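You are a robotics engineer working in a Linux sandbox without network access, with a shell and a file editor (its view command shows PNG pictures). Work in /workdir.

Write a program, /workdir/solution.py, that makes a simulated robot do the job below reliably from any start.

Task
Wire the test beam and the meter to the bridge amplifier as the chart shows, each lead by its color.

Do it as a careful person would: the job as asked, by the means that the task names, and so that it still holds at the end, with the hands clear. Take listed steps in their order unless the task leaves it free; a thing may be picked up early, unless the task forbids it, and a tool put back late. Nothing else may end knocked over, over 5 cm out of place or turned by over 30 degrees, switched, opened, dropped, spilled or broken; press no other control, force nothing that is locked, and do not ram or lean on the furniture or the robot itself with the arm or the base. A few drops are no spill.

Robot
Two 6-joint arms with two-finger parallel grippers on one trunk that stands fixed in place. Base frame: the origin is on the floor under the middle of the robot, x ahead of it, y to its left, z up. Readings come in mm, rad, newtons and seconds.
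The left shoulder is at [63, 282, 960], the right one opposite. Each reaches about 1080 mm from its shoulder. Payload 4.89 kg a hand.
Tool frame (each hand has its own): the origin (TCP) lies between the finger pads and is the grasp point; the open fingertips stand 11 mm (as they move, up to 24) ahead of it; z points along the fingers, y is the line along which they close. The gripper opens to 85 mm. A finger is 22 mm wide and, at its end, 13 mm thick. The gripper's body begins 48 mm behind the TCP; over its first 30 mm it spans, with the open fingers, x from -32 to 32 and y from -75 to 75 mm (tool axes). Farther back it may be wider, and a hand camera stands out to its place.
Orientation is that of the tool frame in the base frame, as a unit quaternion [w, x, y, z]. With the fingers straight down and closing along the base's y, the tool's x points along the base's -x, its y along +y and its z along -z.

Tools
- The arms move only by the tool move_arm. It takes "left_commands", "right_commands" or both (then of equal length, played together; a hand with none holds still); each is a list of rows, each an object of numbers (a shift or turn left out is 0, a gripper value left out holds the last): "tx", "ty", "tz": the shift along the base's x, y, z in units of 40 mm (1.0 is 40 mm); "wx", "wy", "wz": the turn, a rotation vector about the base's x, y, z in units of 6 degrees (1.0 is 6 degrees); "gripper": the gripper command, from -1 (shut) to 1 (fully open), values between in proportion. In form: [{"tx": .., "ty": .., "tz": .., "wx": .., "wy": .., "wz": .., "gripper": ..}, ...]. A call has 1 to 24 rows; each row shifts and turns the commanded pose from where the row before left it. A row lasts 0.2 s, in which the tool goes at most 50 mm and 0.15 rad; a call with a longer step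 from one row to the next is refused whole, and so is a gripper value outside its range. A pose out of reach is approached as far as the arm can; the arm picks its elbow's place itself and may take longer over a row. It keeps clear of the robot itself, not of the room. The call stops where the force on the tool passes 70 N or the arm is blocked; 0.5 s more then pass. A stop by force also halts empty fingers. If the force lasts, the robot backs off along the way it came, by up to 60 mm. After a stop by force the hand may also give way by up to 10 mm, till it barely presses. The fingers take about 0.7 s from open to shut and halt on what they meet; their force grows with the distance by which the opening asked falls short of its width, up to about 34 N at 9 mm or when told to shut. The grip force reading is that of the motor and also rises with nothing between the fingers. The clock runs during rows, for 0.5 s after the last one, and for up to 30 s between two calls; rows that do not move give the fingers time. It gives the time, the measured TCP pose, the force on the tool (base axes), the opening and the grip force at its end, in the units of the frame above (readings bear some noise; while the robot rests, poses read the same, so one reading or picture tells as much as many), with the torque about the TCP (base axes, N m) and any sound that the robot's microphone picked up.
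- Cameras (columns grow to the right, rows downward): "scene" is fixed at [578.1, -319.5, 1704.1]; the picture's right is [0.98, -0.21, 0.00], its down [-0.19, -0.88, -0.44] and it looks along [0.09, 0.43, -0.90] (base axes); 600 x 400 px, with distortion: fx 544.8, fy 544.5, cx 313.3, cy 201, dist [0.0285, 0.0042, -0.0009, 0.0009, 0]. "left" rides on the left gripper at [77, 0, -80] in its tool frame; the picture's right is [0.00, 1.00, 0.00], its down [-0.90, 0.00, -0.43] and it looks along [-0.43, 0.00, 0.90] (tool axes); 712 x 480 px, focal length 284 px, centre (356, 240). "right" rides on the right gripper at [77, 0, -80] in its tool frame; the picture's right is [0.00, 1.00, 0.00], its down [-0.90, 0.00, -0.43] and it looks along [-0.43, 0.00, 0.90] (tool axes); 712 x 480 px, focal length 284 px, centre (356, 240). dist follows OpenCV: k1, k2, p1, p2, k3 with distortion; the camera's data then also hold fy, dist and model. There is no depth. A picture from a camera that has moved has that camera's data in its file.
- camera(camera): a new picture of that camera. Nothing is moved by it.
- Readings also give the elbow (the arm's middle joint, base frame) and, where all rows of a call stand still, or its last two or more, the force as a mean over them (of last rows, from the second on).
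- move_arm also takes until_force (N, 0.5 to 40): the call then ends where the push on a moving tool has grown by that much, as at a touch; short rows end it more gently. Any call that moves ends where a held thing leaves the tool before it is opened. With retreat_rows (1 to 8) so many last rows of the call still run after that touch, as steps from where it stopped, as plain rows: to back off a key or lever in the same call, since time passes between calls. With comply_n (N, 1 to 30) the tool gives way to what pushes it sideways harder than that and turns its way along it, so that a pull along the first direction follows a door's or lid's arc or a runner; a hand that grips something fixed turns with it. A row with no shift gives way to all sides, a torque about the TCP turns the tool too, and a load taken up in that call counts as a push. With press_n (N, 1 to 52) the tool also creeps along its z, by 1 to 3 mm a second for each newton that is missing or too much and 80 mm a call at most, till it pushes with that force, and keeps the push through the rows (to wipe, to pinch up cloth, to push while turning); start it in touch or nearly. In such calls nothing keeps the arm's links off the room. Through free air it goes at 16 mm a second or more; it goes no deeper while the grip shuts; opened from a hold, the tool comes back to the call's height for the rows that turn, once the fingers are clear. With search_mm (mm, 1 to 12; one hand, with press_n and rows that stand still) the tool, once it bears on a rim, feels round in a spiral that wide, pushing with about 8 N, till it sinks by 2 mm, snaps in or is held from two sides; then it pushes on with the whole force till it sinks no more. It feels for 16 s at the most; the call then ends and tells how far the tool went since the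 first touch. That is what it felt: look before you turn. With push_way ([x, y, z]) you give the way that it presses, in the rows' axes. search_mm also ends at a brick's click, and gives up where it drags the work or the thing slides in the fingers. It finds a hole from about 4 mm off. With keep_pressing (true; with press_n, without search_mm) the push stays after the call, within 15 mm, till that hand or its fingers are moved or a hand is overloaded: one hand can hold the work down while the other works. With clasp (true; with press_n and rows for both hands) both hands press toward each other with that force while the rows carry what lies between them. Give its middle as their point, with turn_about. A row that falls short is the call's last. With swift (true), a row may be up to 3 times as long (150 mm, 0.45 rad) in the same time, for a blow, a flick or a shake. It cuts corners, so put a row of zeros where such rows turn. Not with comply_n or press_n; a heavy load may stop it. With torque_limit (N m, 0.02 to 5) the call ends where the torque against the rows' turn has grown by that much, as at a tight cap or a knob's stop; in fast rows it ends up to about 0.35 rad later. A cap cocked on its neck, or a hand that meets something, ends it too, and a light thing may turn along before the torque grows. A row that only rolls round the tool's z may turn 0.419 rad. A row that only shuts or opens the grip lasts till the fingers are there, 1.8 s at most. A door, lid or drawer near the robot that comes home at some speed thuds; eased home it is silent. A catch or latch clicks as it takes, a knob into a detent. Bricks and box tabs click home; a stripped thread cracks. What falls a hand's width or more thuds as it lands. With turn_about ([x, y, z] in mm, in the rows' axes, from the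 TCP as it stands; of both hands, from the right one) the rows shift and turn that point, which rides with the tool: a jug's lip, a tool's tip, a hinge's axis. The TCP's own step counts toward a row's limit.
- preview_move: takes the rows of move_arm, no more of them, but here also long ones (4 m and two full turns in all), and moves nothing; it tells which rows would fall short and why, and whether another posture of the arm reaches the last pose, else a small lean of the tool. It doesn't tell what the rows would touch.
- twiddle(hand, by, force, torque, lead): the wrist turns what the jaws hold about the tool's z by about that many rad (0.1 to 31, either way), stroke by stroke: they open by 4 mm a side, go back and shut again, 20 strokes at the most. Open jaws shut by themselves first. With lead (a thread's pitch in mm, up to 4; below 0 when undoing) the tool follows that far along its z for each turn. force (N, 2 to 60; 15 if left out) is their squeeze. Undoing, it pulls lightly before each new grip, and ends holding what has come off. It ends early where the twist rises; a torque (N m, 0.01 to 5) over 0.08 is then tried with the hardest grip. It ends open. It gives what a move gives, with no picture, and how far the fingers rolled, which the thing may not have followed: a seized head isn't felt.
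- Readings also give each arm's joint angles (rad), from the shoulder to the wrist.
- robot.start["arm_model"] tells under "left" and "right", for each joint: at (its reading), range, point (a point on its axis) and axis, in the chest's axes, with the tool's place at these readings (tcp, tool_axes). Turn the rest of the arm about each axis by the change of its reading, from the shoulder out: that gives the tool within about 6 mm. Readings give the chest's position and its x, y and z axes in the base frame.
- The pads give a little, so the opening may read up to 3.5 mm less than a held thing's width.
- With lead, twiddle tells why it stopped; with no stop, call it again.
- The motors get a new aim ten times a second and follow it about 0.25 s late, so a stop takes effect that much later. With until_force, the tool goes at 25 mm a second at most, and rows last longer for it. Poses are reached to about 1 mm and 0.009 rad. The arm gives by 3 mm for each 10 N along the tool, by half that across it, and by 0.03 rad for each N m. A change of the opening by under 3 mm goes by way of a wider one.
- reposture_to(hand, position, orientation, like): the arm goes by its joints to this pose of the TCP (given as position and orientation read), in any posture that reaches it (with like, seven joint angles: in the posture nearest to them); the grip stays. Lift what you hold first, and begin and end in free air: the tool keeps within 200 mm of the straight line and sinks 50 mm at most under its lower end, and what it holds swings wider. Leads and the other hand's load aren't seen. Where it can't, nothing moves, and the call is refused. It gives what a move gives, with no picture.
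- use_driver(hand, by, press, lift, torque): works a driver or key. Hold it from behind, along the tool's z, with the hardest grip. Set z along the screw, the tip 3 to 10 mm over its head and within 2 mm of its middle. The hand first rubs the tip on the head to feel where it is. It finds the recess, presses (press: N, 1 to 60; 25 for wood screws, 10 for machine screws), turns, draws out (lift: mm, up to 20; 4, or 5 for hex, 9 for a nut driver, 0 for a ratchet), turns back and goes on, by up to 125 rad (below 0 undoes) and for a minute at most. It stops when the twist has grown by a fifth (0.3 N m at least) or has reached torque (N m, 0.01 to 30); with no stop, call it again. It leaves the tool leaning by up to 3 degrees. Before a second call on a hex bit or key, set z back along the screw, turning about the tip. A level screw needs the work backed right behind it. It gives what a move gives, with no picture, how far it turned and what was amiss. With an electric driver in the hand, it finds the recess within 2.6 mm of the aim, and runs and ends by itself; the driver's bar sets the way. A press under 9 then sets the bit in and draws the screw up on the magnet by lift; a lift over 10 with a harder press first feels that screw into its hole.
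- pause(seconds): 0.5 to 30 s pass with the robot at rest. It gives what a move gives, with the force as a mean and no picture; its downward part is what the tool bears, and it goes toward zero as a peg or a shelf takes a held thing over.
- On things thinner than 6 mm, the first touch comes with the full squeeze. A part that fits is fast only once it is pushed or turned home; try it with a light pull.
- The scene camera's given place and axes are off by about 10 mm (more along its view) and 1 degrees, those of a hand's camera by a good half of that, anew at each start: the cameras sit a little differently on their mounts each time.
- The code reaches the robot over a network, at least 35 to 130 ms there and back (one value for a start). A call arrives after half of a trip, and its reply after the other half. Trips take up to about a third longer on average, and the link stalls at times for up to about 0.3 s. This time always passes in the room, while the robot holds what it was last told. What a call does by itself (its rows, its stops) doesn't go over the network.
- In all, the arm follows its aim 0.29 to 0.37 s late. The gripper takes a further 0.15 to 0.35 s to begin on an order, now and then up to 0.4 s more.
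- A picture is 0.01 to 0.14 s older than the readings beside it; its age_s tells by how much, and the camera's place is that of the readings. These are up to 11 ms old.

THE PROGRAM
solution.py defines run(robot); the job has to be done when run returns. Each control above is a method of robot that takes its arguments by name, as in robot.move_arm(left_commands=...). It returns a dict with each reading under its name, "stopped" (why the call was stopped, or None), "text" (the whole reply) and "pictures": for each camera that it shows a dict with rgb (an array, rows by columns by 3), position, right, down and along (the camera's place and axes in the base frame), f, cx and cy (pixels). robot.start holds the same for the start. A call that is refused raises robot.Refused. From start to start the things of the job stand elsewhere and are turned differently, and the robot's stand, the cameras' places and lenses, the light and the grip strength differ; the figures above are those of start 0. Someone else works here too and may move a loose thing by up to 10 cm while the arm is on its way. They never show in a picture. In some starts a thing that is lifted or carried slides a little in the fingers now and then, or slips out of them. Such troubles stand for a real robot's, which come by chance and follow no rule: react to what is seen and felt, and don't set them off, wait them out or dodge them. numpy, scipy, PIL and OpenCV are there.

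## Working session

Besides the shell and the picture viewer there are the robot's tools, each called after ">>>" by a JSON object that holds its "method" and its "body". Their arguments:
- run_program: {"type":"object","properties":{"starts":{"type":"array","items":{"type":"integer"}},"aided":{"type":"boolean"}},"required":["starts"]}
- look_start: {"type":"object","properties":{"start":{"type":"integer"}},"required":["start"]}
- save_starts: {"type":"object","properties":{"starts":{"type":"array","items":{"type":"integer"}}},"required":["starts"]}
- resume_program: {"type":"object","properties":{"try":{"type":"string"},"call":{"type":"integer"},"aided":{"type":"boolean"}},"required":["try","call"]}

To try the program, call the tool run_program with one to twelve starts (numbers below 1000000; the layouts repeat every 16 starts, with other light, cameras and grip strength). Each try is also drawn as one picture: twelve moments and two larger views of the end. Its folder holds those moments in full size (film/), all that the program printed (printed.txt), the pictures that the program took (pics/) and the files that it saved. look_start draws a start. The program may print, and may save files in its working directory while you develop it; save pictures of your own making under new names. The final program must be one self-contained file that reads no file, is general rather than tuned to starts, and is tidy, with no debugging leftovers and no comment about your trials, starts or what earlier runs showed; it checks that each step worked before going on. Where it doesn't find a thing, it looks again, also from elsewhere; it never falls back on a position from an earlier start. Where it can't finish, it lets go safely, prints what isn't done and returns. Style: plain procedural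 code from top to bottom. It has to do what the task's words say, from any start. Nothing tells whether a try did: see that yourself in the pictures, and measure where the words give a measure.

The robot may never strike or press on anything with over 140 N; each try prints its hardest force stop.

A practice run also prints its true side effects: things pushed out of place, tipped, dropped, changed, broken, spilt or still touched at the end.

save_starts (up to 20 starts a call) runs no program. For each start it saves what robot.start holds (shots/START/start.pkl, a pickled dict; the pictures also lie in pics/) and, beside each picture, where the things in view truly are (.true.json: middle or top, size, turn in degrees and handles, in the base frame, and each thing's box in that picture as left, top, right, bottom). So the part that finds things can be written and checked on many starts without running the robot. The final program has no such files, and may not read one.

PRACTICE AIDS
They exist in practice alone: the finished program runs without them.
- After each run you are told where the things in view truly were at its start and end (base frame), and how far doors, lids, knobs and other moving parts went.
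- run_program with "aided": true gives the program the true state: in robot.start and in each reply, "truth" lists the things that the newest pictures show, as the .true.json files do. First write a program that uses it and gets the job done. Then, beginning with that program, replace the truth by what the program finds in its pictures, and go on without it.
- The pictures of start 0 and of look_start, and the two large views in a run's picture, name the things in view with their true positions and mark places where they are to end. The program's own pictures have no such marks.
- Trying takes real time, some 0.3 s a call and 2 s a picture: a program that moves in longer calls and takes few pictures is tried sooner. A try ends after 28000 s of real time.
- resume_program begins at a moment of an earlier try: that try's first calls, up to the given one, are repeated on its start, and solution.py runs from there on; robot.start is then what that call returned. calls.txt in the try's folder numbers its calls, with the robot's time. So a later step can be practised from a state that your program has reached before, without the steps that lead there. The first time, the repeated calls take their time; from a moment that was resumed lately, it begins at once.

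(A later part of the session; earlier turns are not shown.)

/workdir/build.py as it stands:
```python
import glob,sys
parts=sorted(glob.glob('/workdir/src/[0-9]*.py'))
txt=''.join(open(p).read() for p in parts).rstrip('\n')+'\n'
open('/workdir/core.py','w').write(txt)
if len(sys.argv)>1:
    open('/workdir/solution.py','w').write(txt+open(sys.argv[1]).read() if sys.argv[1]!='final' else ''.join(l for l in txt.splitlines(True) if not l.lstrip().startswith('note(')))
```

```bash
cd /workdir && cat src/50_plugs*
```

```text
# ---------------------------------------------------------------- plugs in pictures

def ramp(values, zero, one):
    return np.clip((values - zero) / (one - zero), 0.0, 1.0).astype(np.float32)


def bench_color(view):
    """The bench's color in this picture, taken from in front of the panels."""
    grid = plane_points(np.r_[state.middle[:2], state.table], state.across, -state.ahead,
                        np.arange(-300.0, 340.0, 3.0), np.arange(30.0, 200.0, 3.0))
    pixels = project(view, grid)
    colors = sample(view.rgb, pixels)[pixels[..., 1] < FINGER_ROW]
    colors = colors[~np.isnan(colors[:, 0])]
    if len(colors) < 100:
        colors = view.rgb[:FINGER_ROW:4, ::4].reshape(-1, 3)
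    brightness = colors.sum(1)
    return np.median(colors[brightness >= np.percentile(brightness, 40)], axis=0)


def finger_mask(view):
    """1 where the fingers and their knuckles may show, else 0."""
    place, axes = view.hand
    mask = np.zeros(view.rgb.shape[:2], np.float32)
    for xs, ys, zs in (((-11.5, 11.5), (-0.3, 8.0), (-14.0, FINGER_TIP + 0.5)),
                       ((-12.0, 12.0), (4.0, 17.0), (-20.0, FINGER_TIP - 2.0)),
                       ((-22.0, 22.0), (1.0, 70.0), (-45.0, -14.0))):
        for side in (-1, 1):
            corners = np.array([[x, side * (view.gap / 2 + y), z] for x in xs for y in ys for z in zs])
            pixels = project(view, place + corners @ axes.T)
            cv2.fillConvexPoly(mask, cv2.convexHull(np.int32(np.round(pixels))), 1.0)
    return mask


def add_color_maps(view):
    """For each lead's color, view.likeness grades the pixels and view.maps sorts them, 0 to 1."""
    ratio = blur(view.rgb, 0.6) / bench_color(view)
    light = ratio.mean(2)
    tint = (ratio - light[..., None]) / (light[..., None] + 0.03)
    strength = np.linalg.norm(tint, axis=2) + 1e-6
    view.clear = 1 - finger_mask(view)
    view.likeness = {"black": -np.log(light + 0.02)}
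    view.maps = {"black": ramp(ratio.max(2), 0.68, 0.42) * ramp(strength, 0.45, 0.3) * view.clear}
    alongs = {color: tint @ unit(np.array(typical, np.float32)) for color, typical in TINTS.items()}
    closest = np.max(list(alongs.values()), axis=0)
    for color, along in alongs.items():
        view.likeness[color] = along / np.float32(np.linalg.norm(TINTS[color]))
        view.maps[color] = (ramp(view.likeness[color], 0.15, 0.6) * ramp(along / strength, 0.7, 0.88)
                            * (along == closest) * ramp(light, 0.04, 0.1) * view.clear)
    view.plug_maps = {color: mend(view, color, view.maps[color]) for color in COLORS}
    view.plug_likeness = {color: mend(view, color, view.likeness[color]) for color in COLORS}
    return view


def open_jobs(color):
    return [job for job in state.jobs if job.color == color and not job.done]


def done_jobs(color):
    return [job for job in state.jobs if job.color == color and job.done]


def hanging_over(color):
    """The other leads that hang from a socket already."""
    return [other for other in COLORS if other != color and done_jobs(other)]


def mend(view, color, image):
    """One lead's image, filled in from both sides where other leads hang across it."""
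    hidden = np.zeros(image.shape, np.uint8)
    for other in hanging_over(color):
        hidden |= view.maps[other] > (0.8 if other == "black" else 0.3)
    shown = 1 - cv2.dilate(hidden, np.ones((3, 3), np.uint8))
    return np.where(shown, image, blur(image * shown, 2.0) / (blur(shown, 2.0) + 1e-3))


def silhouette(view, plug, gripped=False):
    """Points on the plug's outline, their outward normals and their weights."""
    sight = unit(plug.middle - camera_pose(view)[0])
    side = unit(np.cross(plug.axis, sight))
    onward = np.cross(sight, side)
    bulge = np.cross(plug.axis, side) * np.sign(np.cross(plug.axis, side) @ onward)
    rows = []
    for sign in (-1, 1):
        for along in [] if gripped else np.linspace(-14.0, 14.0, 15):
            rows.append((along * plug.axis + sign * RADIUS * side, sign * side, 1.0))
        for along, radius in np.linspace((-21.5, 3.2), (-25.0, 2.7), 3):
            rows.append((along * plug.axis + sign * radius * side, sign * side, 1.0))
        for end, angles in ((1, (35, 45, 55, 65)), (-1, (20, 30, 40))):
            for angle in np.radians(angles):
                rim = sign * np.cos(angle) * side + end * np.sin(angle) * bulge
                normal = sign * np.cos(angle) * (bulge @ onward) * side + end * np.sin(angle) * onward
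                rows.append((end * 15.6 * plug.axis + 6.1 * rim, unit(normal), 2.0))
    return [np.array(column) for column in zip(*rows)]


def fit_plug(view, plug, ways, hinge, spans, gripped=False):
    """Shift the plug along two ways and turn it about the hinge till its outline meets edges."""
    ticks = np.linspace(-1.0, 1.0, 13)
    for shrink in (1.0, 0.35, 0.12):
        points, normals, weights = silhouette(view, plug, gripped)
        half_step = 1.1 * np.linalg.norm(plug.middle - camera_pose(view)[0]) / view.focal * (1 + shrink / 2)
        turns = turn(np.radians(ticks[::2, None] * spans[2] * shrink) * hinge)
        shifts = (ticks[:, None, None] * spans[0] * ways[0] + ticks[:, None] * spans[1] * ways[1]) * shrink
        shifts = shifts.reshape(-1, 3)
        values, visible = [], 1.0
        for outline in (points - half_step * normals, points + half_step * normals):
            turned = np.einsum("tij,pj->tpi", turns, outline)
            pixels = project(view, plug.middle + shifts[:, None, None] + turned).reshape(-1, len(points), 2)
            values.append(sample(view.plug_likeness[plug.color], pixels, 0.0))
            visible = visible * sample(view.clear, pixels, 0.0)
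        scores = (np.tanh((values[0] - values[1]) / 0.6) * visible) @ weights / weights.sum()
        best_shift, best_turn = divmod(scores.argmax(), len(turns))
        plug = SimpleNamespace(color=plug.color, middle=plug.middle + shifts[best_shift],
                               axis=turns[best_turn] @ plug.axis, edges=scores.max())
    return plug


def about_plug(view, image, plug, alongs, sides):
    """The image's values on a level grid laid out along and across the plug."""
    grid = plane_points(plug.middle, unit(np.cross(plug.axis, UP)), plug.axis, np.array(sides), np.array(alongs))
    return sample(image, project(view, grid), 0.0)


def plug_match(view, plug):
    """Up to 1, for a sharp-edged barrel with free sides, a sleeve behind it and none before it."""
    alongs, reach = np.linspace(-14.0, 14.0, 15), np.linspace(21.0, 33.0, 7)
    share, likeness = view.plug_maps[plug.color], view.plug_likeness[plug.color]
    barrel = about_plug(view, share, plug, alongs, [-4.0, -2.0, 0.0, 2.0, 4.0]).mean()
    behind = about_plug(view, share, plug, -reach, [-2.0, -1.0, 0.0, 1.0, 2.0]).mean()
    before = about_plug(view, share, plug, reach + 4.0, [-4.0, -2.0, 0.0, 2.0, 4.0]).mean()
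    across = np.median(about_plug(view, likeness, plug, alongs, [-15.0, -4.0, 4.0, 15.0]), axis=0)
    stands_out = ramp(across[1:3].mean() - max(across[0], across[3]), -0.5, 0.5)
    return (min(barrel / 0.85, 1.0) * min(0.2 + plug.edges, 1.0) * stands_out
            * (0.7 + 0.3 * behind) * (1 - 0.3 * before))


def fit_either_way(view, color, middle, line):
    """The plug that lies about here along this line; its outline and its cable tell which way it points."""
    plugs = [fit_plug(view, SimpleNamespace(color=color, middle=middle, axis=axis),
                      (axis, np.cross(axis, UP)), UP, (9.0, 4.5, 15.0)) for axis in (line, -line)]
    matches = np.array([plug_match(view, plug) for plug in plugs])
    cables = np.array([len(trace_cable(view, plug, 100.0)) for plug in plugs])
    plug = plugs[np.argmax(matches * (1.0 + 0.04 * cables))]
    plug.match = matches.max()
    return plug


def before_panels(points):
    return (state.middle - points) @ state.ahead


def clearance_to_boxes(points):
    """How far points are from the room that the beam, the amplifier and the meter take up."""
    left_of = (state.panels["beam"].middle - points) @ state.across - 85.0
    return np.max([before_panels(points), left_of, points[..., 2] - state.table - BOX_HEIGHT], axis=0)


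def bench_depth(view):
    """How far the bench reaches in front of the panels, as far as this picture shows."""
    distances = np.arange(150.0, 340.0, 2.0)
    grid = plane_points(np.r_[state.middle[:2], state.table], state.across, -state.ahead,
                        np.arange(-200.0, 200.0, 4.0), distances)
    colors = np.median(sample(np.log(view.rgb + 5), project(view, grid)), axis=1)
    steps = np.nan_to_num(np.linalg.norm(colors[4:] - colors[:-4], axis=1))
    return distances[2 + steps.argmax()] if steps.max() > 0.1 else distances[-1]


def spot_plugs(view, color, around, reach):
    """The plugs of this color that lie on the bench within reach of a point, the plainest first."""
    step = 1.5
    ticks = np.arange(-reach - 30.0, reach + 30.0, step)
    distances = before_panels(around) - ticks
    grid = plane_points(np.r_[around[:2], state.table + RADIUS], state.across, state.ahead,
                        ticks, ticks[(distances > -55.0) & (distances < state.depth + 25.0)])
    pixels = project(view, grid)
    share, likeness = sample(view.plug_maps[color], pixels, 0.0), sample(view.plug_likeness[color], pixels, 0.0)
    x, y = np.meshgrid(*[np.arange(-14, 15) * step] * 2)
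    azimuths, scores = np.arange(0, 180, 12), []
    for ahead in map(heading, azimuths):
        alongside = ramp(np.abs(x * ahead[0] + y * ahead[1]), BARREL / 2 + 1, BARREL / 2 - 1)
        side = y * ahead[0] - x * ahead[1]
        bands = {middle: alongside * ramp(np.abs(side - middle), 2.5, 1.0) for middle in (-10, -4, 0, 4, 10)}
        bands = {middle: band / band.sum() for middle, band in bands.items()}
        edges = [cv2.filter2D(likeness, -1, bands[sign * 4] - bands[sign * 10]) for sign in (-1, 1)]
        filled = cv2.filter2D(share, -1, (bands[-4] + bands[0] + bands[4]) / 3)
        scores.append(np.minimum(*edges) * filled)
    on_bench = (before_panels(grid) > -25.0) & (before_panels(grid) < state.depth)
    score = np.max(scores, axis=0) * on_bench * (clearance_to_boxes(grid) > RADIUS)
    plugs = []
    for row, column in list(zip(*peaks(score, 9, 0.12)))[:8]:
        ahead = heading(state.azimuth - 90.0 + azimuths[np.argmax([each[row, column] for each in scores])])
        plugs.append(fit_either_way(view, color, grid[row, column], ahead))
    kept = []
    for plug in sorted(plugs, key=lambda each: -each.match):
        if plug.match > 0.5 and not any(overlap(plug, other) for other in kept):
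            kept.append(plug)
    return kept


def overlap(plug, other):
    """Whether two sightings would take up the same room."""
    spans = [each.middle + np.linspace(-14.0, 14.0, 8)[:, None] * each.axis for each in (plug, other)]
    return np.linalg.norm(spans[0][:, None] - spans[1], axis=2).min() < 9.0


def loose_plugs(view, color, around, reach):
    """The plugs of this color near a point, without those that stick in sockets and show against the bench."""
    seated = [project(view, job.socket - np.linspace(0.0, 45.0, 10)[:, None] * job.inward)
              for job in done_jobs(color)]
    return [plug for plug in spot_plugs(view, color, around, reach)
            if all(np.linalg.norm(pixels - project(view, plug.middle), axis=1).min() > 8.0 for pixels in seated)]


# ---------------------------------------------------------------- cables in pictures

def cable_map(view, color):
    """The lead's color map; for black without the soft shadows, which are not thin."""
    if color != "black":
        return view.maps[color]
    ridge = cv2.morphologyEx(view.likeness[color], cv2.MORPH_TOPHAT, np.ones((9, 9), np.uint8))
    return ramp(ridge, 0.15, 0.45) * view.clear * (1 - np.max([view.maps[other] for other in TINTS], axis=0))


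def trace_cable(view, plug, length=170.0):
    """Points every 5 mm along the cable from the plug's sleeve on, as they show against the bench."""
    own = cable_map(view, plug.color)
    guide = np.maximum(blur(own, 0.8), 0.35 * np.max([view.maps[color] for color in TINTS], axis=0))
    points, azimuth, blind = [plug.middle - SLEEVE_END * plug.axis], azimuth_of(-plug.axis), 0
    turns, reaches = np.arange(-36.0, 37.0, 3.0), np.arange(3.0, 22.0, 2.0)
    while len(points) * 5.0 <= length and blind < 7 and clearance_to_boxes(points[-1]) > 6.0:
        level = points[-1] - 0.4 * (points[-1][2] - state.table - CABLE_RADIUS) * UP
        rays = heading(azimuth + turns)
        support = sample(guide, project(view, level + rays[:, None] * reaches[:, None]), 0.0)
        best = np.argmax(support @ (1 / (reaches + 10)) - 0.0006 * np.abs(turns))
        azimuth += turns[best]
        points.append(level + 5.0 * rays[best])
        blind = 0 if sample(guide, project(view, points[-1][None]), 0.0)[0] > 0.4 else blind + 1
    return np.array(points[:len(points) - blind])


def lead_pixels(view, plug):
    """The pixels of every mm of a lead, from the plug's pin to the middle of the cable."""
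    on_plug = plug.middle + np.outer(np.arange(30.0, -SLEEVE_END, -5.0), plug.axis)
    points = np.vstack([on_plug, trace_cable(view, plug)])
    return project(view, np.linspace(points[:-1], points[1:], 5, endpoint=False, axis=1).reshape(-1, 3))


def lies_under(view, plug, other):
    """Whether the two half leads cross, and the first one's color is the one that breaks off there."""
    lines = [each.line[15:] for each in (plug, other)]
    apart = np.linalg.norm(lines[0][:, None] - lines[1], axis=2)
    if apart.min() > 1.5:
        return False
    shown = []
    for each, line, near in zip((plug, other), lines, (apart.min(1) < 3.0, apart.min(0) < 3.0)):
        across = np.gradient(line, axis=0)[:, ::-1] * (1, -1)
        across /= np.linalg.norm(across, axis=1, keepdims=True) + 1e-6
        along = sample(view.likeness[each.color], line + np.linspace(-2, 2, 9)[:, None, None] * across, 0.0).max(0)
        shown.append(along[near].min() / np.median(along))
    return shown[0] < shown[1]


def obstacles(view, plug, cable):
    """Maps of what is in the way, but for this plug and cable: all that lies low, and what may hang high."""
    rest = np.ones_like(view.clear)
    for points, radius in ((plug.middle + np.outer([-16.0, 14.0], plug.axis), RADIUS + 1.0),
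                           (plug.middle + np.outer([-SLEEVE_END, BARREL], plug.axis), 4.0), (cable, 3.0)):
        scale = view.focal / ((points.mean(0) - camera_pose(view)[0]) @ camera_pose(view)[1][:, 2])
        cv2.polylines(rest, [np.int32(np.round(project(view, points)))], False, 0.0, int(2 * radius * scale + 6))
    leads = {color: cable_map(view, color) * (rest if color in (plug.color, "black") else 1.0) for color in COLORS}
    dark = blur(view.likeness["black"], 0.5)
    edges = ramp(np.hypot(cv2.Sobel(dark, -1, 1, 0), cv2.Sobel(dark, -1, 0, 1)) / 8, 0.09, 0.15)
    low = np.max([edges * rest, 1 - view.clear] + [leads[color] for color in TINTS], axis=0)
    high = np.max([np.zeros_like(rest)] + [leads[color] for color in hanging_over(plug.color)], axis=0)
    return SimpleNamespace(view=view, low=low, high=high)


def hangs_above(room, points):
    """For each of these points on the bench, whether a finished lead may hang above it."""
    return np.max([sample(room.high, project(room.view, points + height * UP), 0.0)
                   for height in (12, 21, 30, 39)], axis=0) > 0.5


def clutter(room, middle, ahead, half_length, half_width):
    """How many square mm of this patch of bench have something on or above them, as far as one can tell."""
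    grid = plane_points(np.r_[middle[:2], state.table], np.cross(ahead, UP), ahead,
                        np.arange(1.0 - half_width, half_width, 2.0), np.arange(1.0 - half_length, half_length, 2.0))
    lies_on = sample(room.low, project(room.view, grid + 4.0 * UP), 1.0) > 0.5
    return 4.0 * (lies_on | hangs_above(room, grid)).sum()
```

```bash
cd /workdir && cat src/60_pick* src/70_insert*
```

```text
# ---------------------------------------------------------------- picking up

def look_at_bench():
    return add_color_maps(look())


def rise(height, **options):
    """Go straight up till the hand is at least this high over the bench; tells whether it got there."""
    goal = np.r_[state.aim[0][:2], state.table + height]
    return state.aim[0][2] > goal[2] - 1.0 or move(goal, **options)


def hand_points(position, axes, opening):
    """Points all over the fingers, the knuckles and the gripper's body."""
    levels = np.array([(24.0, 11.0, 12.0), (0.0, 11.0, 15.0), (-20.0, 19.0, 27.0), (-47.0, 19.0, 52.0),
                       (-48.0, 32.0, 52.0), (-78.0, 37.0, 52.0)])
    levels = np.concatenate([np.linspace(low, high, 4) for low, high in zip(levels, levels[1:])])
    points = [(x * depth, y * (opening / 2 + width), z) for z, depth, width in levels
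              for x in (-1, 0, 1) for y in np.linspace(-1, 1, 9)]
    return position + np.array(points + [CAMERA_PLACE + (25, y, 15) for y in (-30, 0, 30)]) @ axes.T


def hand_clearance(position, axes, opening):
    """How far the hand would be from the boxes and from the plugs that stick in them."""
    points = hand_points(position, axes, opening)
    clearance = clearance_to_boxes(points).min()
    lengths = np.arange(0.0, 56.0, 5.0)
    radii = np.where(lengths < BARREL, RADIUS, 3.5)
    for job in state.jobs:
        if job.done:
            plug = job.socket - lengths[:, None] * job.inward
            on_the_way = points[:, None] + np.maximum(plug[0, 2] - points[:, None, 2:], 0.0) * UP
            clearance = min(clearance, (np.linalg.norm(on_the_way - plug, axis=2) - radii).min())
    return clearance


def wrist_room(azimuth):
    """How far the hand may still turn about the vertical from this azimuth, clockwise and the other way."""
    return np.array([-135.0, 135.0]) - wrap(azimuth - state.azimuth + 32.0)


def swing_to_panels(grasp, way, most):
    """The turn about the vertical that points this way at the panels, as far as the wrist allows."""
    angle = np.clip(wrap(state.azimuth - azimuth_of(way)), *wrist_room(grasp.azimuth).clip(-most, most))
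    return turn(np.radians(angle) * UP)


def is_possible(grasp):
    """Whether the arm reaches the grasp, with the hand clear of the boxes but for the present leeway."""
    return (wrist_room(grasp.azimuth).prod() < 0.0
            and min(spare_reach(grasp.position + lift * UP, grasp.axes) for lift in (0.0, 40.0)) > 6.0
            and hand_clearance(grasp.position, grasp.axes, grasp.opening) > 2.0 - state.leeway)


def grasp_at(middle, axis, tilt, skew, opening):
    """The grasp on a thing that lies on the bench, with this tilt and turned by skew from its axis."""
    azimuth, slope = azimuth_of(axis) + skew, np.tan(np.radians(tilt))
    axes = hand_axes(azimuth, tilt)
    contact = (min(5.0 / slope, 2 * FINGER_HALF_WIDTH) - 5.0 * slope) / 2
    corner = np.r_[middle[:2], state.table + FINGER_LIFT] - contact * heading(azimuth)
    return SimpleNamespace(position=corner - axes @ (FINGER_HALF_WIDTH, 0.0, FINGER_TIP), axes=axes,
                           spot=middle, azimuth=azimuth, tilt=tilt,
                           opening=opening + 26.0 * abs(np.sin(np.radians(skew))))


def under_fingers(room, grasp):
    """The clutter where the fingers would come down."""
    fingers = grasp.position + (FINGER_TIP - 4.0) * grasp.axes[:, 2]
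    return clutter(room, fingers, heading(grasp.azimuth), 13.0 + grasp.tilt / 4, grasp.opening / 2 + FINGER_THICKNESS)


def failures_at(place):
    """How often a look or a grip at this place has come to nothing."""
    return sum(np.linalg.norm(place[:2] - blank[:2]) < 14.0 for blank in state.blanks)


def barrel_grasp(middle, axis):
    """The handiest possible grasp on a plug that lies there, after as many as have failed there; or None."""
    ways = product((0, 180), (-3, -12, 8) if state.leeway else (-3,), (15, 24, 5, 32), range(-45, 46, 15))
    choices = sorted((abs(skew) + 1.2 * abs(tilt - 18) + 0.2 * facing + abs(along + 3), along, tilt, facing + skew)
                     for facing, along, tilt, skew in ways)
    grasps = (grasp_at(middle + along * axis, axis, tilt, skew, 21.0) for _, along, tilt, skew in choices)
    return next(islice(filter(is_possible, grasps), failures_at(middle), None), None)


def suits_plugging_in(grasp, middle, axis):
    """Whether this grasp on a plug leaves the hand behind it and clear of the panel."""
    return (15 <= grasp.tilt <= 24 and abs(wrap(grasp.azimuth - azimuth_of(axis))) < 20.0
            and (grasp.spot - middle) @ axis < 0.0)


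def cable_grasps(room, plug, cable):
    """The grasps that pinch the plug's cable, each with its trail (the length to the sleeve) and its cost."""
    crossings = np.flatnonzero(sample(room.high, project(room.view, cable), 0.0) > 0.5)
    first_free = crossings[-1] + 3 if len(crossings) and not done_jobs(plug.color) else 0
    found = []
    for index in range(2, len(cable) - 2):
        if before_panels(cable[index]) > state.depth - 15.0:
            break
        way = unit((cable[index - 2] - cable[index + 2]) * (1, 1, 0))
        grasps = (grasp_at(cable[index], way, tilt, skew, 14.0) for tilt, skew in (
            (2, 0), (2, 180), (15, 0), (15, 180), (24, -30), (24, 30), (24, -150), (24, 150)))
        grasp = next(filter(is_possible, grasps), None)
        if grasp:
            grasp.way, grasp.trail = way, 5.0 * index
            grasp.cost = (under_fingers(room, grasp) + index + grasp.tilt + 80.0 * (index < first_free)
                          + 60.0 * failures_at(grasp.spot))
            found.append(grasp)
    return [grasp for grasp in found if grasp.cost < 150.0 + 30.0 * state.leeway]


def open_places(view, plug):
    """Places where the plug could be picked up well, each with a cost: best beyond the finished leads."""
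    room = obstacles(view, plug, trace_cable(view, plug))
    places = []
    for distance in np.arange(CLEAR_OF_LEADS, 95.0, -15.0):
        for sideways in np.arange(-96.0, 97.0, 16.0):
            place = plug.middle + (before_panels(plug.middle) - distance) * state.ahead + sideways * state.across
            if np.linalg.norm(place - plug.middle) > 25.0 and is_possible(grasp_at(place, state.ahead, 15, 0, 21.0)):
                cost = clutter(room, place, state.ahead, 30.0, 28.0) + 1.5 * abs(sideways) - 2.0 * distance
                places.append((cost, place))
    return sorted(places, key=lambda each: each[0])


def lead_allows(plug, partners, place, trail):
    """Whether the plug can be brought to this place by its cable, held this far behind the sleeve.

    The lead must stay slack to a socket that it sticks in, and a loose partner, which follows the
    more the nearer to it the cable is held, must stay clear of the bench's edge.
    """
    held_at = place - (SLEEVE_END + trail) * state.ahead
    followed = np.clip(trail / 90.0, 0.3, 1.0) * (before_panels(place) - before_panels(plug.middle))
    ties = [job.socket - (BARREL / 2 + SLEEVE_END) * job.inward for job in done_jobs(plug.color)]
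    return (before_panels(held_at) < state.depth + 35.0
            and all(before_panels(partner.middle) + followed < state.depth - 45.0 for partner in partners)
            and all(np.linalg.norm(held_at - tie) < CABLE_LENGTH - trail - 35.0 for tie in ties))


def look_down_on(place):
    """A picture from above this place, or from as near to it as is safe and within reach."""
    axes = hand_axes(state.azimuth, 0.0)
    position = np.r_[place[:2], state.table + 225.0] - axes @ CAMERA_PLACE
    position = position + min(before_panels(position) + 20.0, 0.0) * state.ahead
    while spare_reach(position, axes) < 10.0:
        position = position - 10.0 * unit(position - shoulder_place()) * (1, 1, 0)
    rise(140.0)
    move(position, axes, opening=85.0)
    return look_at_bench()


def find_again(plug, back):
    """Look at the plug from this far behind it, and follow it if it lies elsewhere; gives a view and the plug."""
    for _ in range(3):
        view = look_down_on(plug.middle - back * state.ahead)
        near = loose_plugs(view, plug.color, plug.middle, 30.0)
        if not near:
            break
        last, plug = plug, min(near, key=lambda each: np.linalg.norm(each.middle - plug.middle))
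        if np.linalg.norm(plug.middle - last.middle) < 12.0:
            return view, plug
    return view, None


def touch_down(lowest):
    """Sink till the hand bears on something; gives its height there, or None."""
    move(np.r_[state.aim[0][:2], lowest], step=2.0, until_force=3.0)
    for _ in range(4):
        if reading("wrist_force")[2] > 2.0:
            return reading("position")[2]
        shift(-1.2 * UP)
    return None


def grip(grasp, thinnest, thickest):
    """Feel for the bench and shut the fingers just over it; tells whether they hold a thing of that width."""
    move(np.r_[grasp.position[:2], state.aim[0][2]], grasp.axes, opening=grasp.opening)
    move(grasp.position + 60.0 * UP)
    if move(grasp.position + 5.0 * UP, step=4.0, until_force=4.0):
        touch = touch_down(grasp.position[2] - FINGER_LIFT - 1.5)
        note("touch", touch and touch + FINGER_LIFT - grasp.position[2])
        if touch is not None and touch + FINGER_LIFT < grasp.position[2] + 5.0:
            move(np.r_[grasp.position[:2], touch + FINGER_LIFT])
            if thinnest < set_fingers(0.0) < thickest:
                return True
            note("gap", reading("finger_gap"))
    note("grip failed", reading("position") - grasp.position, reading("wrist_force"))
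    state.blanks.append(grasp.spot)
    release(grasp.opening)
    return False


def release(opening):
    """Open the fingers a little and lift them away; a cable that catches on them gets slack till it drops."""
    set_fingers(opening)
    for _ in range(4):
        if rise(190.0, **GENTLY):
            break
        note("caught", reading("position"), reading("wrist_force"))
        shift(30.0 * unit(np.array(reading("wrist_force")) + 0.5 * state.ahead), **GENTLY)


def pick_up(plug, grasp):
    """Grip the plug by its barrel; gives its place in the tool frame, or None."""
    if not grip(grasp, 2 * RADIUS - 1.5, 2 * RADIUS + 1.5):
        return None
    position, axes = measured_pose()
    ahead = heading(grasp.azimuth) * np.sign(heading(grasp.azimuth) @ plug.axis)
    return SimpleNamespace(color=plug.color, middle=(plug.middle - position) @ axes * (1, 0, 1),
                           axis=ahead @ axes * (1, 0, 1))


def draw_out(wide_view, guess):
    """Pinch the plug's cable where it lies free and draw the plug into the open; tells whether it got hold."""
    view, plug = find_again(guess, max(85.0, 150.0 - before_panels(guess.middle)))
    note("seen again", plug is not None)
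    plug = plug or guess
    cable = trace_cable(view, plug, 150.0)
    room, places = obstacles(view, plug, cable), open_places(wide_view, plug)
    plans = [(grasp.cost + cost / 2, grasp, place) for grasp in cable_grasps(room, plug, cable)
             for cost, place in places if lead_allows(plug, guess.partners, place, grasp.trail)]
    note("tug plans", len(plans))
    if not plans:
        return False
    _, grasp, place = min(plans, key=lambda plan: plan[0])
    note("tug", grasp.cost, grasp.spot, grasp.azimuth, grasp.tilt, grasp.trail, "to", place)
    if not grip(grasp, 0.2, 7.2):
        return False
    swing = swing_to_panels(grasp, grasp.way, 60.0)
    goal = place - (SLEEVE_END + grasp.trail) * state.ahead + swing @ (grasp.position - grasp.spot)
    path = np.linspace(grasp.spot, np.r_[goal[:2], grasp.spot[2]], 80)
    lift = 60.0 if hangs_above(room, path).any() else 15.0
    shift(lift * UP, **GENTLY)
    if not move(np.r_[goal[:2], state.aim[0][2]], swing @ grasp.axes, **GENTLY):
        shift(15.0 * unit((grasp.position - goal) * (1, 1, 0)), **GENTLY)
    note("tugged", lift, goal[:2] - state.aim[0][:2], reading("finger_gap"))
    move(np.r_[state.aim[0][:2], grasp.position[2] + 6.0], step=4.0, until_force=3.0)
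    release(18.0)
    return True


def check_grip(held):
    """Put the lifted plug's pose right by a picture; tells whether it sits well enough to be plugged in.

    A cable that runs over something raises the plug's tail off the bench, and the grip keeps it so.
    """
    view = look_at_bench()
    position, axes = view.hand
    guess = SimpleNamespace(color=held.color, middle=position + axes @ held.middle, axis=axes @ held.axis)
    way = unit(np.cross(guess.middle - camera_pose(view)[0], axes[:, 1]))
    plug = fit_plug(view, guess, (way, axes[:, 1]), axes[:, 1], (7.0, 1.5, 20.0), gripped=True)
    risen = (plug.middle - guess.middle) @ way
    nose_up = np.degrees(np.arcsin(np.cross(plug.axis, guess.axis) @ axes[:, 1]))
    tail_up = np.clip(3.0 * risen - 0.65 * nose_up - 2.0, 0.0, 12.0)
    note("seen", risen, "side", (plug.middle - guess.middle) @ axes[:, 1], "tip", nose_up, "edges", plug.edges, "tail", tail_up)
    axis = turn((0.0, np.radians(tail_up), 0.0)) @ held.axis
    held.middle, held.axis = held.middle + BARREL / 2 * (held.axis - axis), axis
    return abs(nose_up + tail_up + 1.5) < 7.0 and abs(risen - 0.2 * tail_up) < 3.0


# ---------------------------------------------------------------- plugging in

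def pose_for(held, middle, axis, roll=0.0):
    """The hand's pose that brings the held plug's barrel to this place and direction."""
    side = turn(axis * np.radians(roll)) @ np.cross(UP, axis)
    in_tool = np.column_stack([held.axis, (0, 1, 0), np.cross(held.axis, (0, 1, 0))])
    axes = np.column_stack([axis, side, np.cross(axis, side)]) @ in_tool.T
    if axes[2, 2] > 0:
        axes = turn(axis * np.pi) @ axes
    return middle - axes @ held.middle, axes


def holding():
    return reading("finger_gap") > 2 * RADIUS - 2.0


def pin_depth(held, job):
    position, axes = measured_pose()
    return (position + axes @ (held.middle + (BARREL / 2 + PIN) * held.axis) - job.socket) @ job.inward


def push_in(held, job):
    """Push the pin ahead as far as it goes, giving way sideways; tells whether it snapped in on the way."""
    snapped = False
    for _ in range(16):
        force, depth = np.array(reading("wrist_force")), pin_depth(held, job)
        push, limit = -force @ job.inward, 14.0 if snapped else 8.0 if depth < 4.0 else 20.0
        if push > limit or not holding() or depth > PIN + 3.0:
            break
        step = np.clip((limit + 3.0 - push) / 4.0, 1.0, 4.0) + max(-depth - 1.0, 0.0)
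        sideways = (force + push * job.inward) / 8.0 * (depth > 2.0)
        shift(step * job.inward + sideways, step=3.0)
        snapped = snapped or "snap" in state.heard
    note("snap" if snapped else "miss", depth, force)
    return snapped


def plug_in(held, job):
    """Carry the held plug to its socket and push it home; tells whether it is seated."""
    seated = job.socket - BARREL / 2 * job.inward
    for roll in (0.0, -8.0, -15.0, -22.0):
        position, axes = pose_for(held, seated, job.inward, roll)
        if spare_reach(position, axes) > 20.0:
            break
    ready = position - (PIN + 5.0) * job.inward
    if not move(ready + 25.0 * UP - 5.0 * job.inward, axes, **GENTLY):
        note("snag", reading("wrist_force"), state.reply["stopped"])
        return False
    across = np.cross(job.inward, UP)
    for right, up in ((0, 0), (0, 1.5), (0, -1.5), (1.5, 0), (-1.5, 0)):
        if not (move(ready + right * across + up * UP, **GENTLY) and holding()):
            note("snag low", reading("wrist_force"), state.reply["stopped"])
            return False
        if push_in(held, job):
            note("home", (measured_pose()[0] - position), right, up)
            return True
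        shift(-(max(pin_depth(held, job), 0.0) + 6.0) * job.inward, step=4.0)
    return False


def let_go():
    """Take the load off the hand, open it a little and lift it away."""
    shift(np.array(reading("wrist_force")) / 5.0)
    set_fingers(23.0)
    shift(-50.0 * state.aim[1][:, 2], step=15.0)
    rise(110.0)


def plug_in_socket(view, job):
    """The plug that sticks in the job's socket as this picture shows it, or None."""
    guess = SimpleNamespace(color=job.color, middle=job.socket - (BARREL / 2 + 3.0) * job.inward, axis=job.inward)
    plug = fit_plug(view, guess, (job.inward, np.cross(job.inward, UP)), UP, (9.0, 1.5, 4.0))
    share = about_plug(view, view.plug_maps[job.color], plug, np.linspace(-14.0, 4.0, 10), [-3.0, 0.0, 3.0]).mean()
    note("in socket", job.color, job.panel, share, plug.edges, (job.socket - plug.middle) @ job.inward - BARREL / 2)
    return plug if share * plug.edges > 0.33 else None


def push_home(job, plug):
    """Grip a plug that stands out of its socket and push it in."""
    grasp = grasp_at(plug.middle - 3.0 * job.inward, job.inward, 15, 0, 23.0)
    position = grasp.position + (HOLE_HEIGHT - RADIUS) * UP
    move(position + 60.0 * UP, grasp.axes, opening=grasp.opening)
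    if move(position, **GENTLY):
        set_fingers(0.0)
        push_in(SimpleNamespace(middle=(plug.middle - position) @ grasp.axes, axis=job.inward @ grasp.axes), job)
    let_go()


def set_down(height):
    """Lower what the hand holds till it lies on the bench, with the hand about this high, and let go of it."""
    if holding():
        move(np.r_[state.aim[0][:2], height + 18.0], **GENTLY)
        move(np.r_[state.aim[0][:2], height - 3.0], step=2.0, until_force=3.0)
        shift(1.5 * UP)
    release(23.0)


def lay_down(held, grasp, place):
    """Lay the held plug at this place, turned toward the panels; with none or no way there, where it lay."""
    moved = False
    if place is not None and holding() and rise(CARRY_HEIGHT, **GENTLY):
        axes = swing_to_panels(grasp, grasp.axes @ held.axis, 180.0) @ grasp.axes
        moved = move(np.r_[(place - axes @ held.middle)[:2], state.aim[0][2]], axes, **GENTLY)
    if holding() and not moved:
        move(np.r_[grasp.position[:2], state.aim[0][2]], grasp.axes, step=10.0)
    note("lay down", place, moved, holding())
    set_down(grasp.position[2])
```

```bash
cd /workdir && cat src/90_job* && cat dev_log.py && cat lint.py && cat dev_fault.py
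```

```text
# ---------------------------------------------------------------- the job

def make_jobs(wiring):
    """One job for each plug; wiring maps a color to its sockets, as (panel name, index)."""
    return [SimpleNamespace(color=color, panel=name, index=index, done=False,
                            socket=socket_places(state.panels[name])[index] + (HOLE_HEIGHT - DISC_HEIGHT) * UP,
                            inward=heading(state.panels[name].azimuth))
            for color, ends in wiring.items() for name, index in ends]


def overview(sideways=0.0, back=175.0, height=230.0):
    """A picture of the bench in front of the panels."""
    rise(130.0)
    move(state.middle - back * state.ahead + sideways * state.across + height * UP,
         hand_axes(state.azimuth, 0.0), opening=85.0)
    return look_at_bench()


def find_plugs(view, color):
    """This lead's loose plugs, as far as they show; places where none was found before count less."""
    plugs = loose_plugs(view, color, state.middle - 130.0 * state.ahead, 430.0)
    for plug in plugs:
        plug.match *= 0.8 ** failures_at(plug.middle)
    plugs = sorted(plugs, key=lambda plug: -plug.match)[:len(open_jobs(color))]
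    for plug in plugs:
        plug.line = lead_pixels(view, plug)
        plug.partners = [other for other in plugs if other is not plug]
    return plugs


def search_plugs(color, view, plugs):
    """Look from other places till all loose plugs of the lead show plainly; gives the best view and its plugs."""
    for place in ((-150.0, 130.0, 170.0), (150.0, 130.0, 170.0), (0.0, 230.0, 130.0), (0.0, 40.0, 200.0),
                  (-220.0, 220.0, 200.0), (220.0, 220.0, 200.0)):
        if sum(plug.match > 0.55 for plug in plugs) == len(open_jobs(color)):
            break
        other_view = overview(*place)
        found = find_plugs(other_view, color)
        if sum(plug.match for plug in found) > sum(plug.match for plug in plugs):
            view, plugs = other_view, found
    return view, plugs


def drawback(view, color, leads):
    """What speaks against working on this lead now; leads holds the loose plugs by color."""
    others = [plug for plugs in leads.values() for plug in plugs if plug.color != color]
    on_top = {other.color for other in others for plug in leads[color] if lies_under(view, plug, other)}
    ends = [job.socket @ state.across for job in state.jobs if job.color == color]
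    to_be_covered = [other for other in others if before_panels(other.middle) < CLEAR_OF_LEADS - 25.0
                     and min(ends) - 30.0 < other.middle @ state.across < max(ends) + 30.0]
    near_edge = len(open_jobs(color)) == 2 and any(before_panels(plug.middle) > state.depth - 45.0
                                                   for plug in leads[color])
    return (20.0 * len(on_top) + len(to_be_covered) + 4.5 * (len(ends) == 1) - 10.0 * near_edge
            - 6.0 * len(done_jobs(color)) - 3.0 * (state.steps[color] > 0)
            + 4.0 * max(state.steps[color] - 6, 0))


def is_buried(view, plug):
    """Whether a finished lead hangs over the plug or its cable, or keeps the hand from it."""
    room = obstacles(view, plug, trace_cable(view, plug, 10.0))
    return sample(room.high, plug.line[:150], 0.0).max() > 0.7 or barrel_grasp(plug.middle, plug.axis) is None


def merit_as_first(job, plug, partner):
    """How good it is to begin a lead with this job and plug, going by how that would leave the partner.

    The partner should lie far from the socket, and stay easy to grip when the cable has turned it.
    """
    away = (partner.middle - job.socket) * (1, 1, 0)
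    middle = partner.middle - max(np.linalg.norm(away) - CABLE_LENGTH + 15.0, 10.0) * unit(away)
    turned = wrap(azimuth_of(partner.axis) - state.azimuth) + 0.55 * (job.socket - plug.middle) @ state.across
    axis = heading(state.azimuth + np.clip(turned, -68.0, 72.0))
    grasp = barrel_grasp(middle, axis)
    return np.linalg.norm(away) + 150.0 * bool(grasp and suits_plugging_in(grasp, middle, axis))


def next_pair(jobs, plugs):
    """The job to do next on a lead and the plug for it, so that the lead's ends don't cross."""
    if len(plugs) == 1:
        return min(jobs, key=lambda job: np.linalg.norm(job.socket - plugs[0].middle)), plugs[0]
    to_right = np.cross(plugs[0].axis + plugs[1].axis + 0.5 * state.ahead, UP)
    plugs = sorted(plugs, key=lambda plug: plug.middle @ to_right)
    jobs = sorted(jobs, key=lambda job: job.socket @ state.across)
    return max(zip(jobs, plugs, plugs[::-1]), key=lambda choice: merit_as_first(*choice))[:2]


def do_job(job, wide_view, guess, most_clutter):
    """Try to bring a plug to the job's socket; tells whether it could be picked up."""
    view, plug = find_again(guess, 15.0)
    if plug is None:
        note("not found")
        state.blanks.append(guess.middle)
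        return False
    grasp = barrel_grasp(plug.middle, plug.axis)
    room = obstacles(view, plug, trace_cable(view, plug, 50.0))
    mess = grasp and under_fingers(room, grasp) + clutter(room, plug.middle + 24.0 * plug.axis, plug.axis, 9.0, 7.0)
    note("grasp", plug.middle, azimuth_of(plug.axis), plug.match, grasp and (grasp.tilt, grasp.azimuth), "mess", mess)
    if grasp is None or mess > most_clutter:
        return False
    held = pick_up(plug, grasp)
    if held is None:
        return False
    job.done = (rise(CARRY_HEIGHT, **GENTLY) and holding() and suits_plugging_in(grasp, plug.middle, plug.axis)
                and (check_grip(held) or state.steps[job.color] > 6) and plug_in(held, job))
    note("outcome", job.color, job.panel, job.done)
    if job.done:
        let_go()
    else:
        places = (place for _, place in open_places(wide_view, plug)
                  if lead_allows(plug, guess.partners, place, 30.0))
        lay_down(held, grasp, next(places, None))
    return True


def advance(color, view, plugs):
    """Draw one of the lead's plugs out from under the others, or bring one to its socket; tells if one moved."""
    jobs = open_jobs(color)
    view, plugs = search_plugs(color, view, plugs)
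    note("lead", color, [(plug.middle[:2], azimuth_of(plug.axis), plug.match) for plug in plugs])
    if not plugs:
        state.steps[color] += 3
        return False
    if len(jobs) == 2 and state.steps[color] <= 3:
        for plug in plugs:
            if is_buried(view, plug) and draw_out(view, plug):
                return True
    job, plug = next_pair(jobs, plugs)
    return (do_job(job, view, plug, 15.0 + 15.0 * state.steps[color]) or draw_out(view, plug)
            or do_job(job, view, plug, np.inf))


def wire_leads():
    """Look at the bench, take the most promising step, and so on till all is done or tried enough.

    Each step that moves nothing adds leeway, so that the hand then feels its way into tighter places.
    """
    state.blanks, state.steps, state.leeway = [], dict.fromkeys(COLORS, 0), 0.0
    while colors := [color for color in COLORS if open_jobs(color) and state.steps[color] < MOST_STEPS]:
        view = overview()
        leads = {color: find_plugs(view, color) for color in colors}
        costs = [drawback(view, color, leads) for color in colors]
        color = colors[np.argmin(costs)]
        note("leads", colors, costs)
        state.steps[color] += 1
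        state.leeway = 0.0 if advance(color, view, leads[color]) else min(state.leeway + 2.0, 8.0)


def check_sockets():
    """See which plugs are in their sockets and push home any that stands out; tells whether all was well."""
    all_well = True
    for name, panel in state.panels.items():
        view = look_down_on(panel.middle - 70.0 * state.ahead)
        for job in state.jobs:
            if job.panel == name:
                plug = plug_in_socket(view, job)
                job.done = plug is not None and (job.socket - plug.middle) @ job.inward < BARREL / 2 + 3.5
                all_well = all_well and job.done
                if plug is not None and not job.done:
                    push_home(job, plug)
                    job.done = True
    return all_well


def wire_up():
    """The whole job; gives what isn't done."""
    park_left_hand()
    if not survey():
        return ["all leads, as the sockets were not found"]
    state.middle = np.mean([panel.middle for panel in state.panels.values()], axis=0)
    state.azimuth = np.mean([panel.azimuth for panel in state.panels.values()])
    state.ahead, state.across = heading(state.azimuth), heading(state.azimuth - 90.0)
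    wiring = read_chart()
    if not wiring:
        return ["all leads, as the chart could not be read"]
    state.jobs = make_jobs(wiring)
    state.depth = bench_depth(overview())
    note("wiring", wiring, "depth", state.depth)
    for _ in range(ROUNDS):
        wire_leads()
        if check_sockets():
            break
    return [f"the {job.color} plug on the {job.panel}" for job in state.jobs if not job.done]


def run(robot):
    state.robot, state.reply, state.table = robot, robot.start, BENCH_HEIGHT
    state.aim, state.aim_count = measured_pose(), 4
    try:
        left_over = wire_up()
    except robot.Refused as refusal:
        left_over = [f"the rest of the wiring, as a move was refused: {refusal}"]
        state.aim, state.aim_count = measured_pose(), 1
        set_down(state.table + FINGER_TIP)
    rise(230.0)
    print("Not done: " + "; ".join(left_over) + "." if left_over else "All leads are wired as the chart shows.")


# ---- development only
import pickle as _pk
_LOG=[]; _VIEWS=[]
def _fmt(x):
    if isinstance(x,(float,np.floating)): return '%.2f'%x if abs(x)<10 else '%.1f'%x
    if isinstance(x,np.ndarray): return '['+' '.join(_fmt(float(y)) for y in x.ravel())+']'
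    if isinstance(x,(tuple,list)): return '('+' '.join(_fmt(y) for y in x)+')'
    return str(x)
def note(*a):
    with open('log.txt','a') as f: print('c%d t%.0f v%d'%(state.robot.n,state.reply['clock'],len(_VIEWS)-1),*[_fmt(x) for x in a],file=f)
class _Proxy:
    def __init__(s,r): s.r=r; s.n=0; s.start=r.start; s.Refused=r.Refused; s.last=None
    def __getattr__(s,k):
        f=getattr(s.r,k)
        def g(*a,**kw):
            out=f(*a,**kw)
            if k!='preview_move': s.n+=1
            if k=='camera': s.last=out
            elif k=='move_arm':
                F=np.linalg.norm(out['right_wrist_force']); h=[l for l in out['text'].splitlines() if l.startswith('heard')]
                if (out['stopped'] and 'until_force' not in kw) or F>30 or (h and 'snap' not in h[0]): open('log.txt','a').write('c%d !! stop %s %s %s\n'%(s.n,out['stopped'],out['right_wrist_force'],h))
                _LOG.append((s.n,out['clock'],out['right_position'],out['right_wrist_force'],out['right_finger_gap'],out['stopped']))
            return out
        return g
_look=look
def look():
    v=_look(); r=state.robot.last
    _VIEWS.append(dict(pic=r['pictures']['right'],hand=v.hand,gap=v.gap,truth=r.get('truth'),n=state.robot.n,done=[j.done for j in getattr(state,'jobs',[])]))
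    return v
_run=run
def run(robot):
    try:
        _run(_Proxy(robot)); overview()
    finally:
        _pk.dump(dict(data=_VIEWS,log=_LOG,mount=state.mount,panels={k:vars(v) for k,v in state.panels.items()},table=state.table,jobs=[vars(j) for j in getattr(state,'jobs',[])],arm=dict((k,robot.start[k]) for k in ('arm_model','chest position'))),open('data.pkl','wb'))
import ast,builtins,sys,symtable
src=open('/workdir/solution.py').read(); t=ast.parse(src)
top={n.name for n in t.body if isinstance(n,ast.FunctionDef)}|{x.id for n in t.body if isinstance(n,ast.Assign) for x in ast.walk(n) if isinstance(x,ast.Name) and isinstance(x.ctx,ast.Store)}|{a.asname or a.name for n in t.body if isinstance(n,(ast.Import,ast.ImportFrom)) for a in n.names}
used={x.id for x in ast.walk(t) if isinstance(x,ast.Name) and isinstance(x.ctx,ast.Load)}
print('unused top:',top-used)
def walk(st):
    for s in st.get_symbols():
        if s.is_global() and s.is_referenced() and s.get_name() not in top and not hasattr(builtins,s.get_name()): print('undefined',st.get_name(),s.get_name())
    for c in st.get_children(): walk(c)
walk(symtable.symtable(src,'s','exec'))
for f in t.body:
    if isinstance(f,ast.FunctionDef):
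        st={x.id for x in ast.walk(f) if isinstance(x,ast.Name) and isinstance(x.ctx,ast.Store)}|{a.arg for a in f.args.args}
        ld={x.id for x in ast.walk(f) if isinstance(x,ast.Name) and isinstance(x.ctx,ast.Load)}
        if st-ld-{'_'}: print('unused in',f.name,st-ld-{'_'})
        if st&top: print('shadow in',f.name,st&top)


# ---- development only
import pickle as _pk
_LOG=[]; _VIEWS=[]
def _fmt(x):
    if isinstance(x,(float,np.floating)): return '%.2f'%x if abs(x)<10 else '%.1f'%x
    if isinstance(x,np.ndarray): return '['+' '.join(_fmt(float(y)) for y in x.ravel())+']'
    if isinstance(x,(tuple,list)): return '('+' '.join(_fmt(y) for y in x)+')'
    return str(x)
def note(*a):
    with open('log.txt','a') as f: print('c%d t%.0f v%d'%(state.robot.n,state.reply['clock'],len(_VIEWS)-1),*[_fmt(x) for x in a],file=f)
class _Proxy:
    def __init__(s,r): s.r=r; s.n=0; s.start=r.start; s.Refused=r.Refused; s.last=None
    def __getattr__(s,k):
        f=getattr(s.r,k)
        def g(*a,**kw):
            out=f(*a,**kw)
            if k!='preview_move': s.n+=1
            if k=='camera': s.last=out
            elif k=='move_arm':
                F=np.linalg.norm(out['right_wrist_force']); h=[l for l in out['text'].splitlines() if l.startswith('heard')]
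                if (out['stopped'] and 'until_force' not in kw) or F>30 or (h and 'snap' not in h[0]): open('log.txt','a').write('c%d !! stop %s %s %s\n'%(s.n,out['stopped'],out['right_wrist_force'],h))
                _LOG.append((s.n,out['clock'],out['right_position'],out['right_wrist_force'],out['right_finger_gap'],out['stopped']))
            return out
        return g
_look=look
def look():
    v=_look(); r=state.robot.last
    _VIEWS.append(dict(pic=r['pictures']['right'],hand=v.hand,gap=v.gap,truth=r.get('truth'),n=state.robot.n,done=[j.done for j in getattr(state,'jobs',[])]))
    return v
_run=run
def run(robot):
    try:
        _run(_Proxy(robot)); overview()
    finally:
        _pk.dump(dict(data=_VIEWS,log=_LOG,mount=state.mount,panels={k:vars(v) for k,v in state.panels.items()},table=state.table,jobs=[vars(j) for j in getattr(state,'jobs',[])],arm=dict((k,robot.start[k]) for k in ('arm_model','chest position'))),open('data.pkl','wb'))

import os as _os
_rng=np.random.default_rng(int(_os.getcwd().rsplit('start',1)[-1])+1000)
_drops=set(_rng.choice(9,3,replace=False).tolist()); _count=[0]; _pulled=[]
_plug_in=plug_in
def plug_in(held,job):
    k=_count[0]; _count[0]+=1
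    if k not in _drops: return _plug_in(held,job)
    position,axes=pose_for(held,job.socket-BARREL/2*job.inward,job.inward)
    goal=position-(PIN+10.0)*job.inward+25.0*UP; f=_rng.uniform(0.3,1.0)
    p,a=state.aim
    move(p+f*(goal-p),turn(f*turn_between(a,axes))@a,**GENTLY)
    set_fingers(30.0); play([{},{},{}]); set_fingers(0.0)
    note("FAULT drop",job.color,job.panel,f,state.aim[0],reading("finger_gap"))
    return False
_check=check_sockets
def check_sockets():
    if not _pulled:
        for job,out in zip(_rng.choice([j for j in state.jobs if j.done],2,replace=False),(8.0,30.0)):
            _pulled.append(job)
            middle=job.socket-BARREL/2*job.inward
            g=grasp_at(middle-3.0*job.inward,job.inward,15,0,23.0); p=g.position+(HOLE_HEIGHT-RADIUS)*UP
            rise(140.0); move(p+60*UP,g.axes,opening=23.0)
            if move(p,**GENTLY):
                set_fingers(0.0); shift(-out*job.inward,step=2.0)
                note("FAULT pull",job.color,job.panel,out,reading("wrist_force"),state.heard)
            let_go()
    return _check()
```

```bash
cd /workdir && cp -r src src_021 && python3 build.py dev_log.py && python3 -c "import ast;ast.parse(open('solution.py').read());print('ok')"
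```

```text
ok
```

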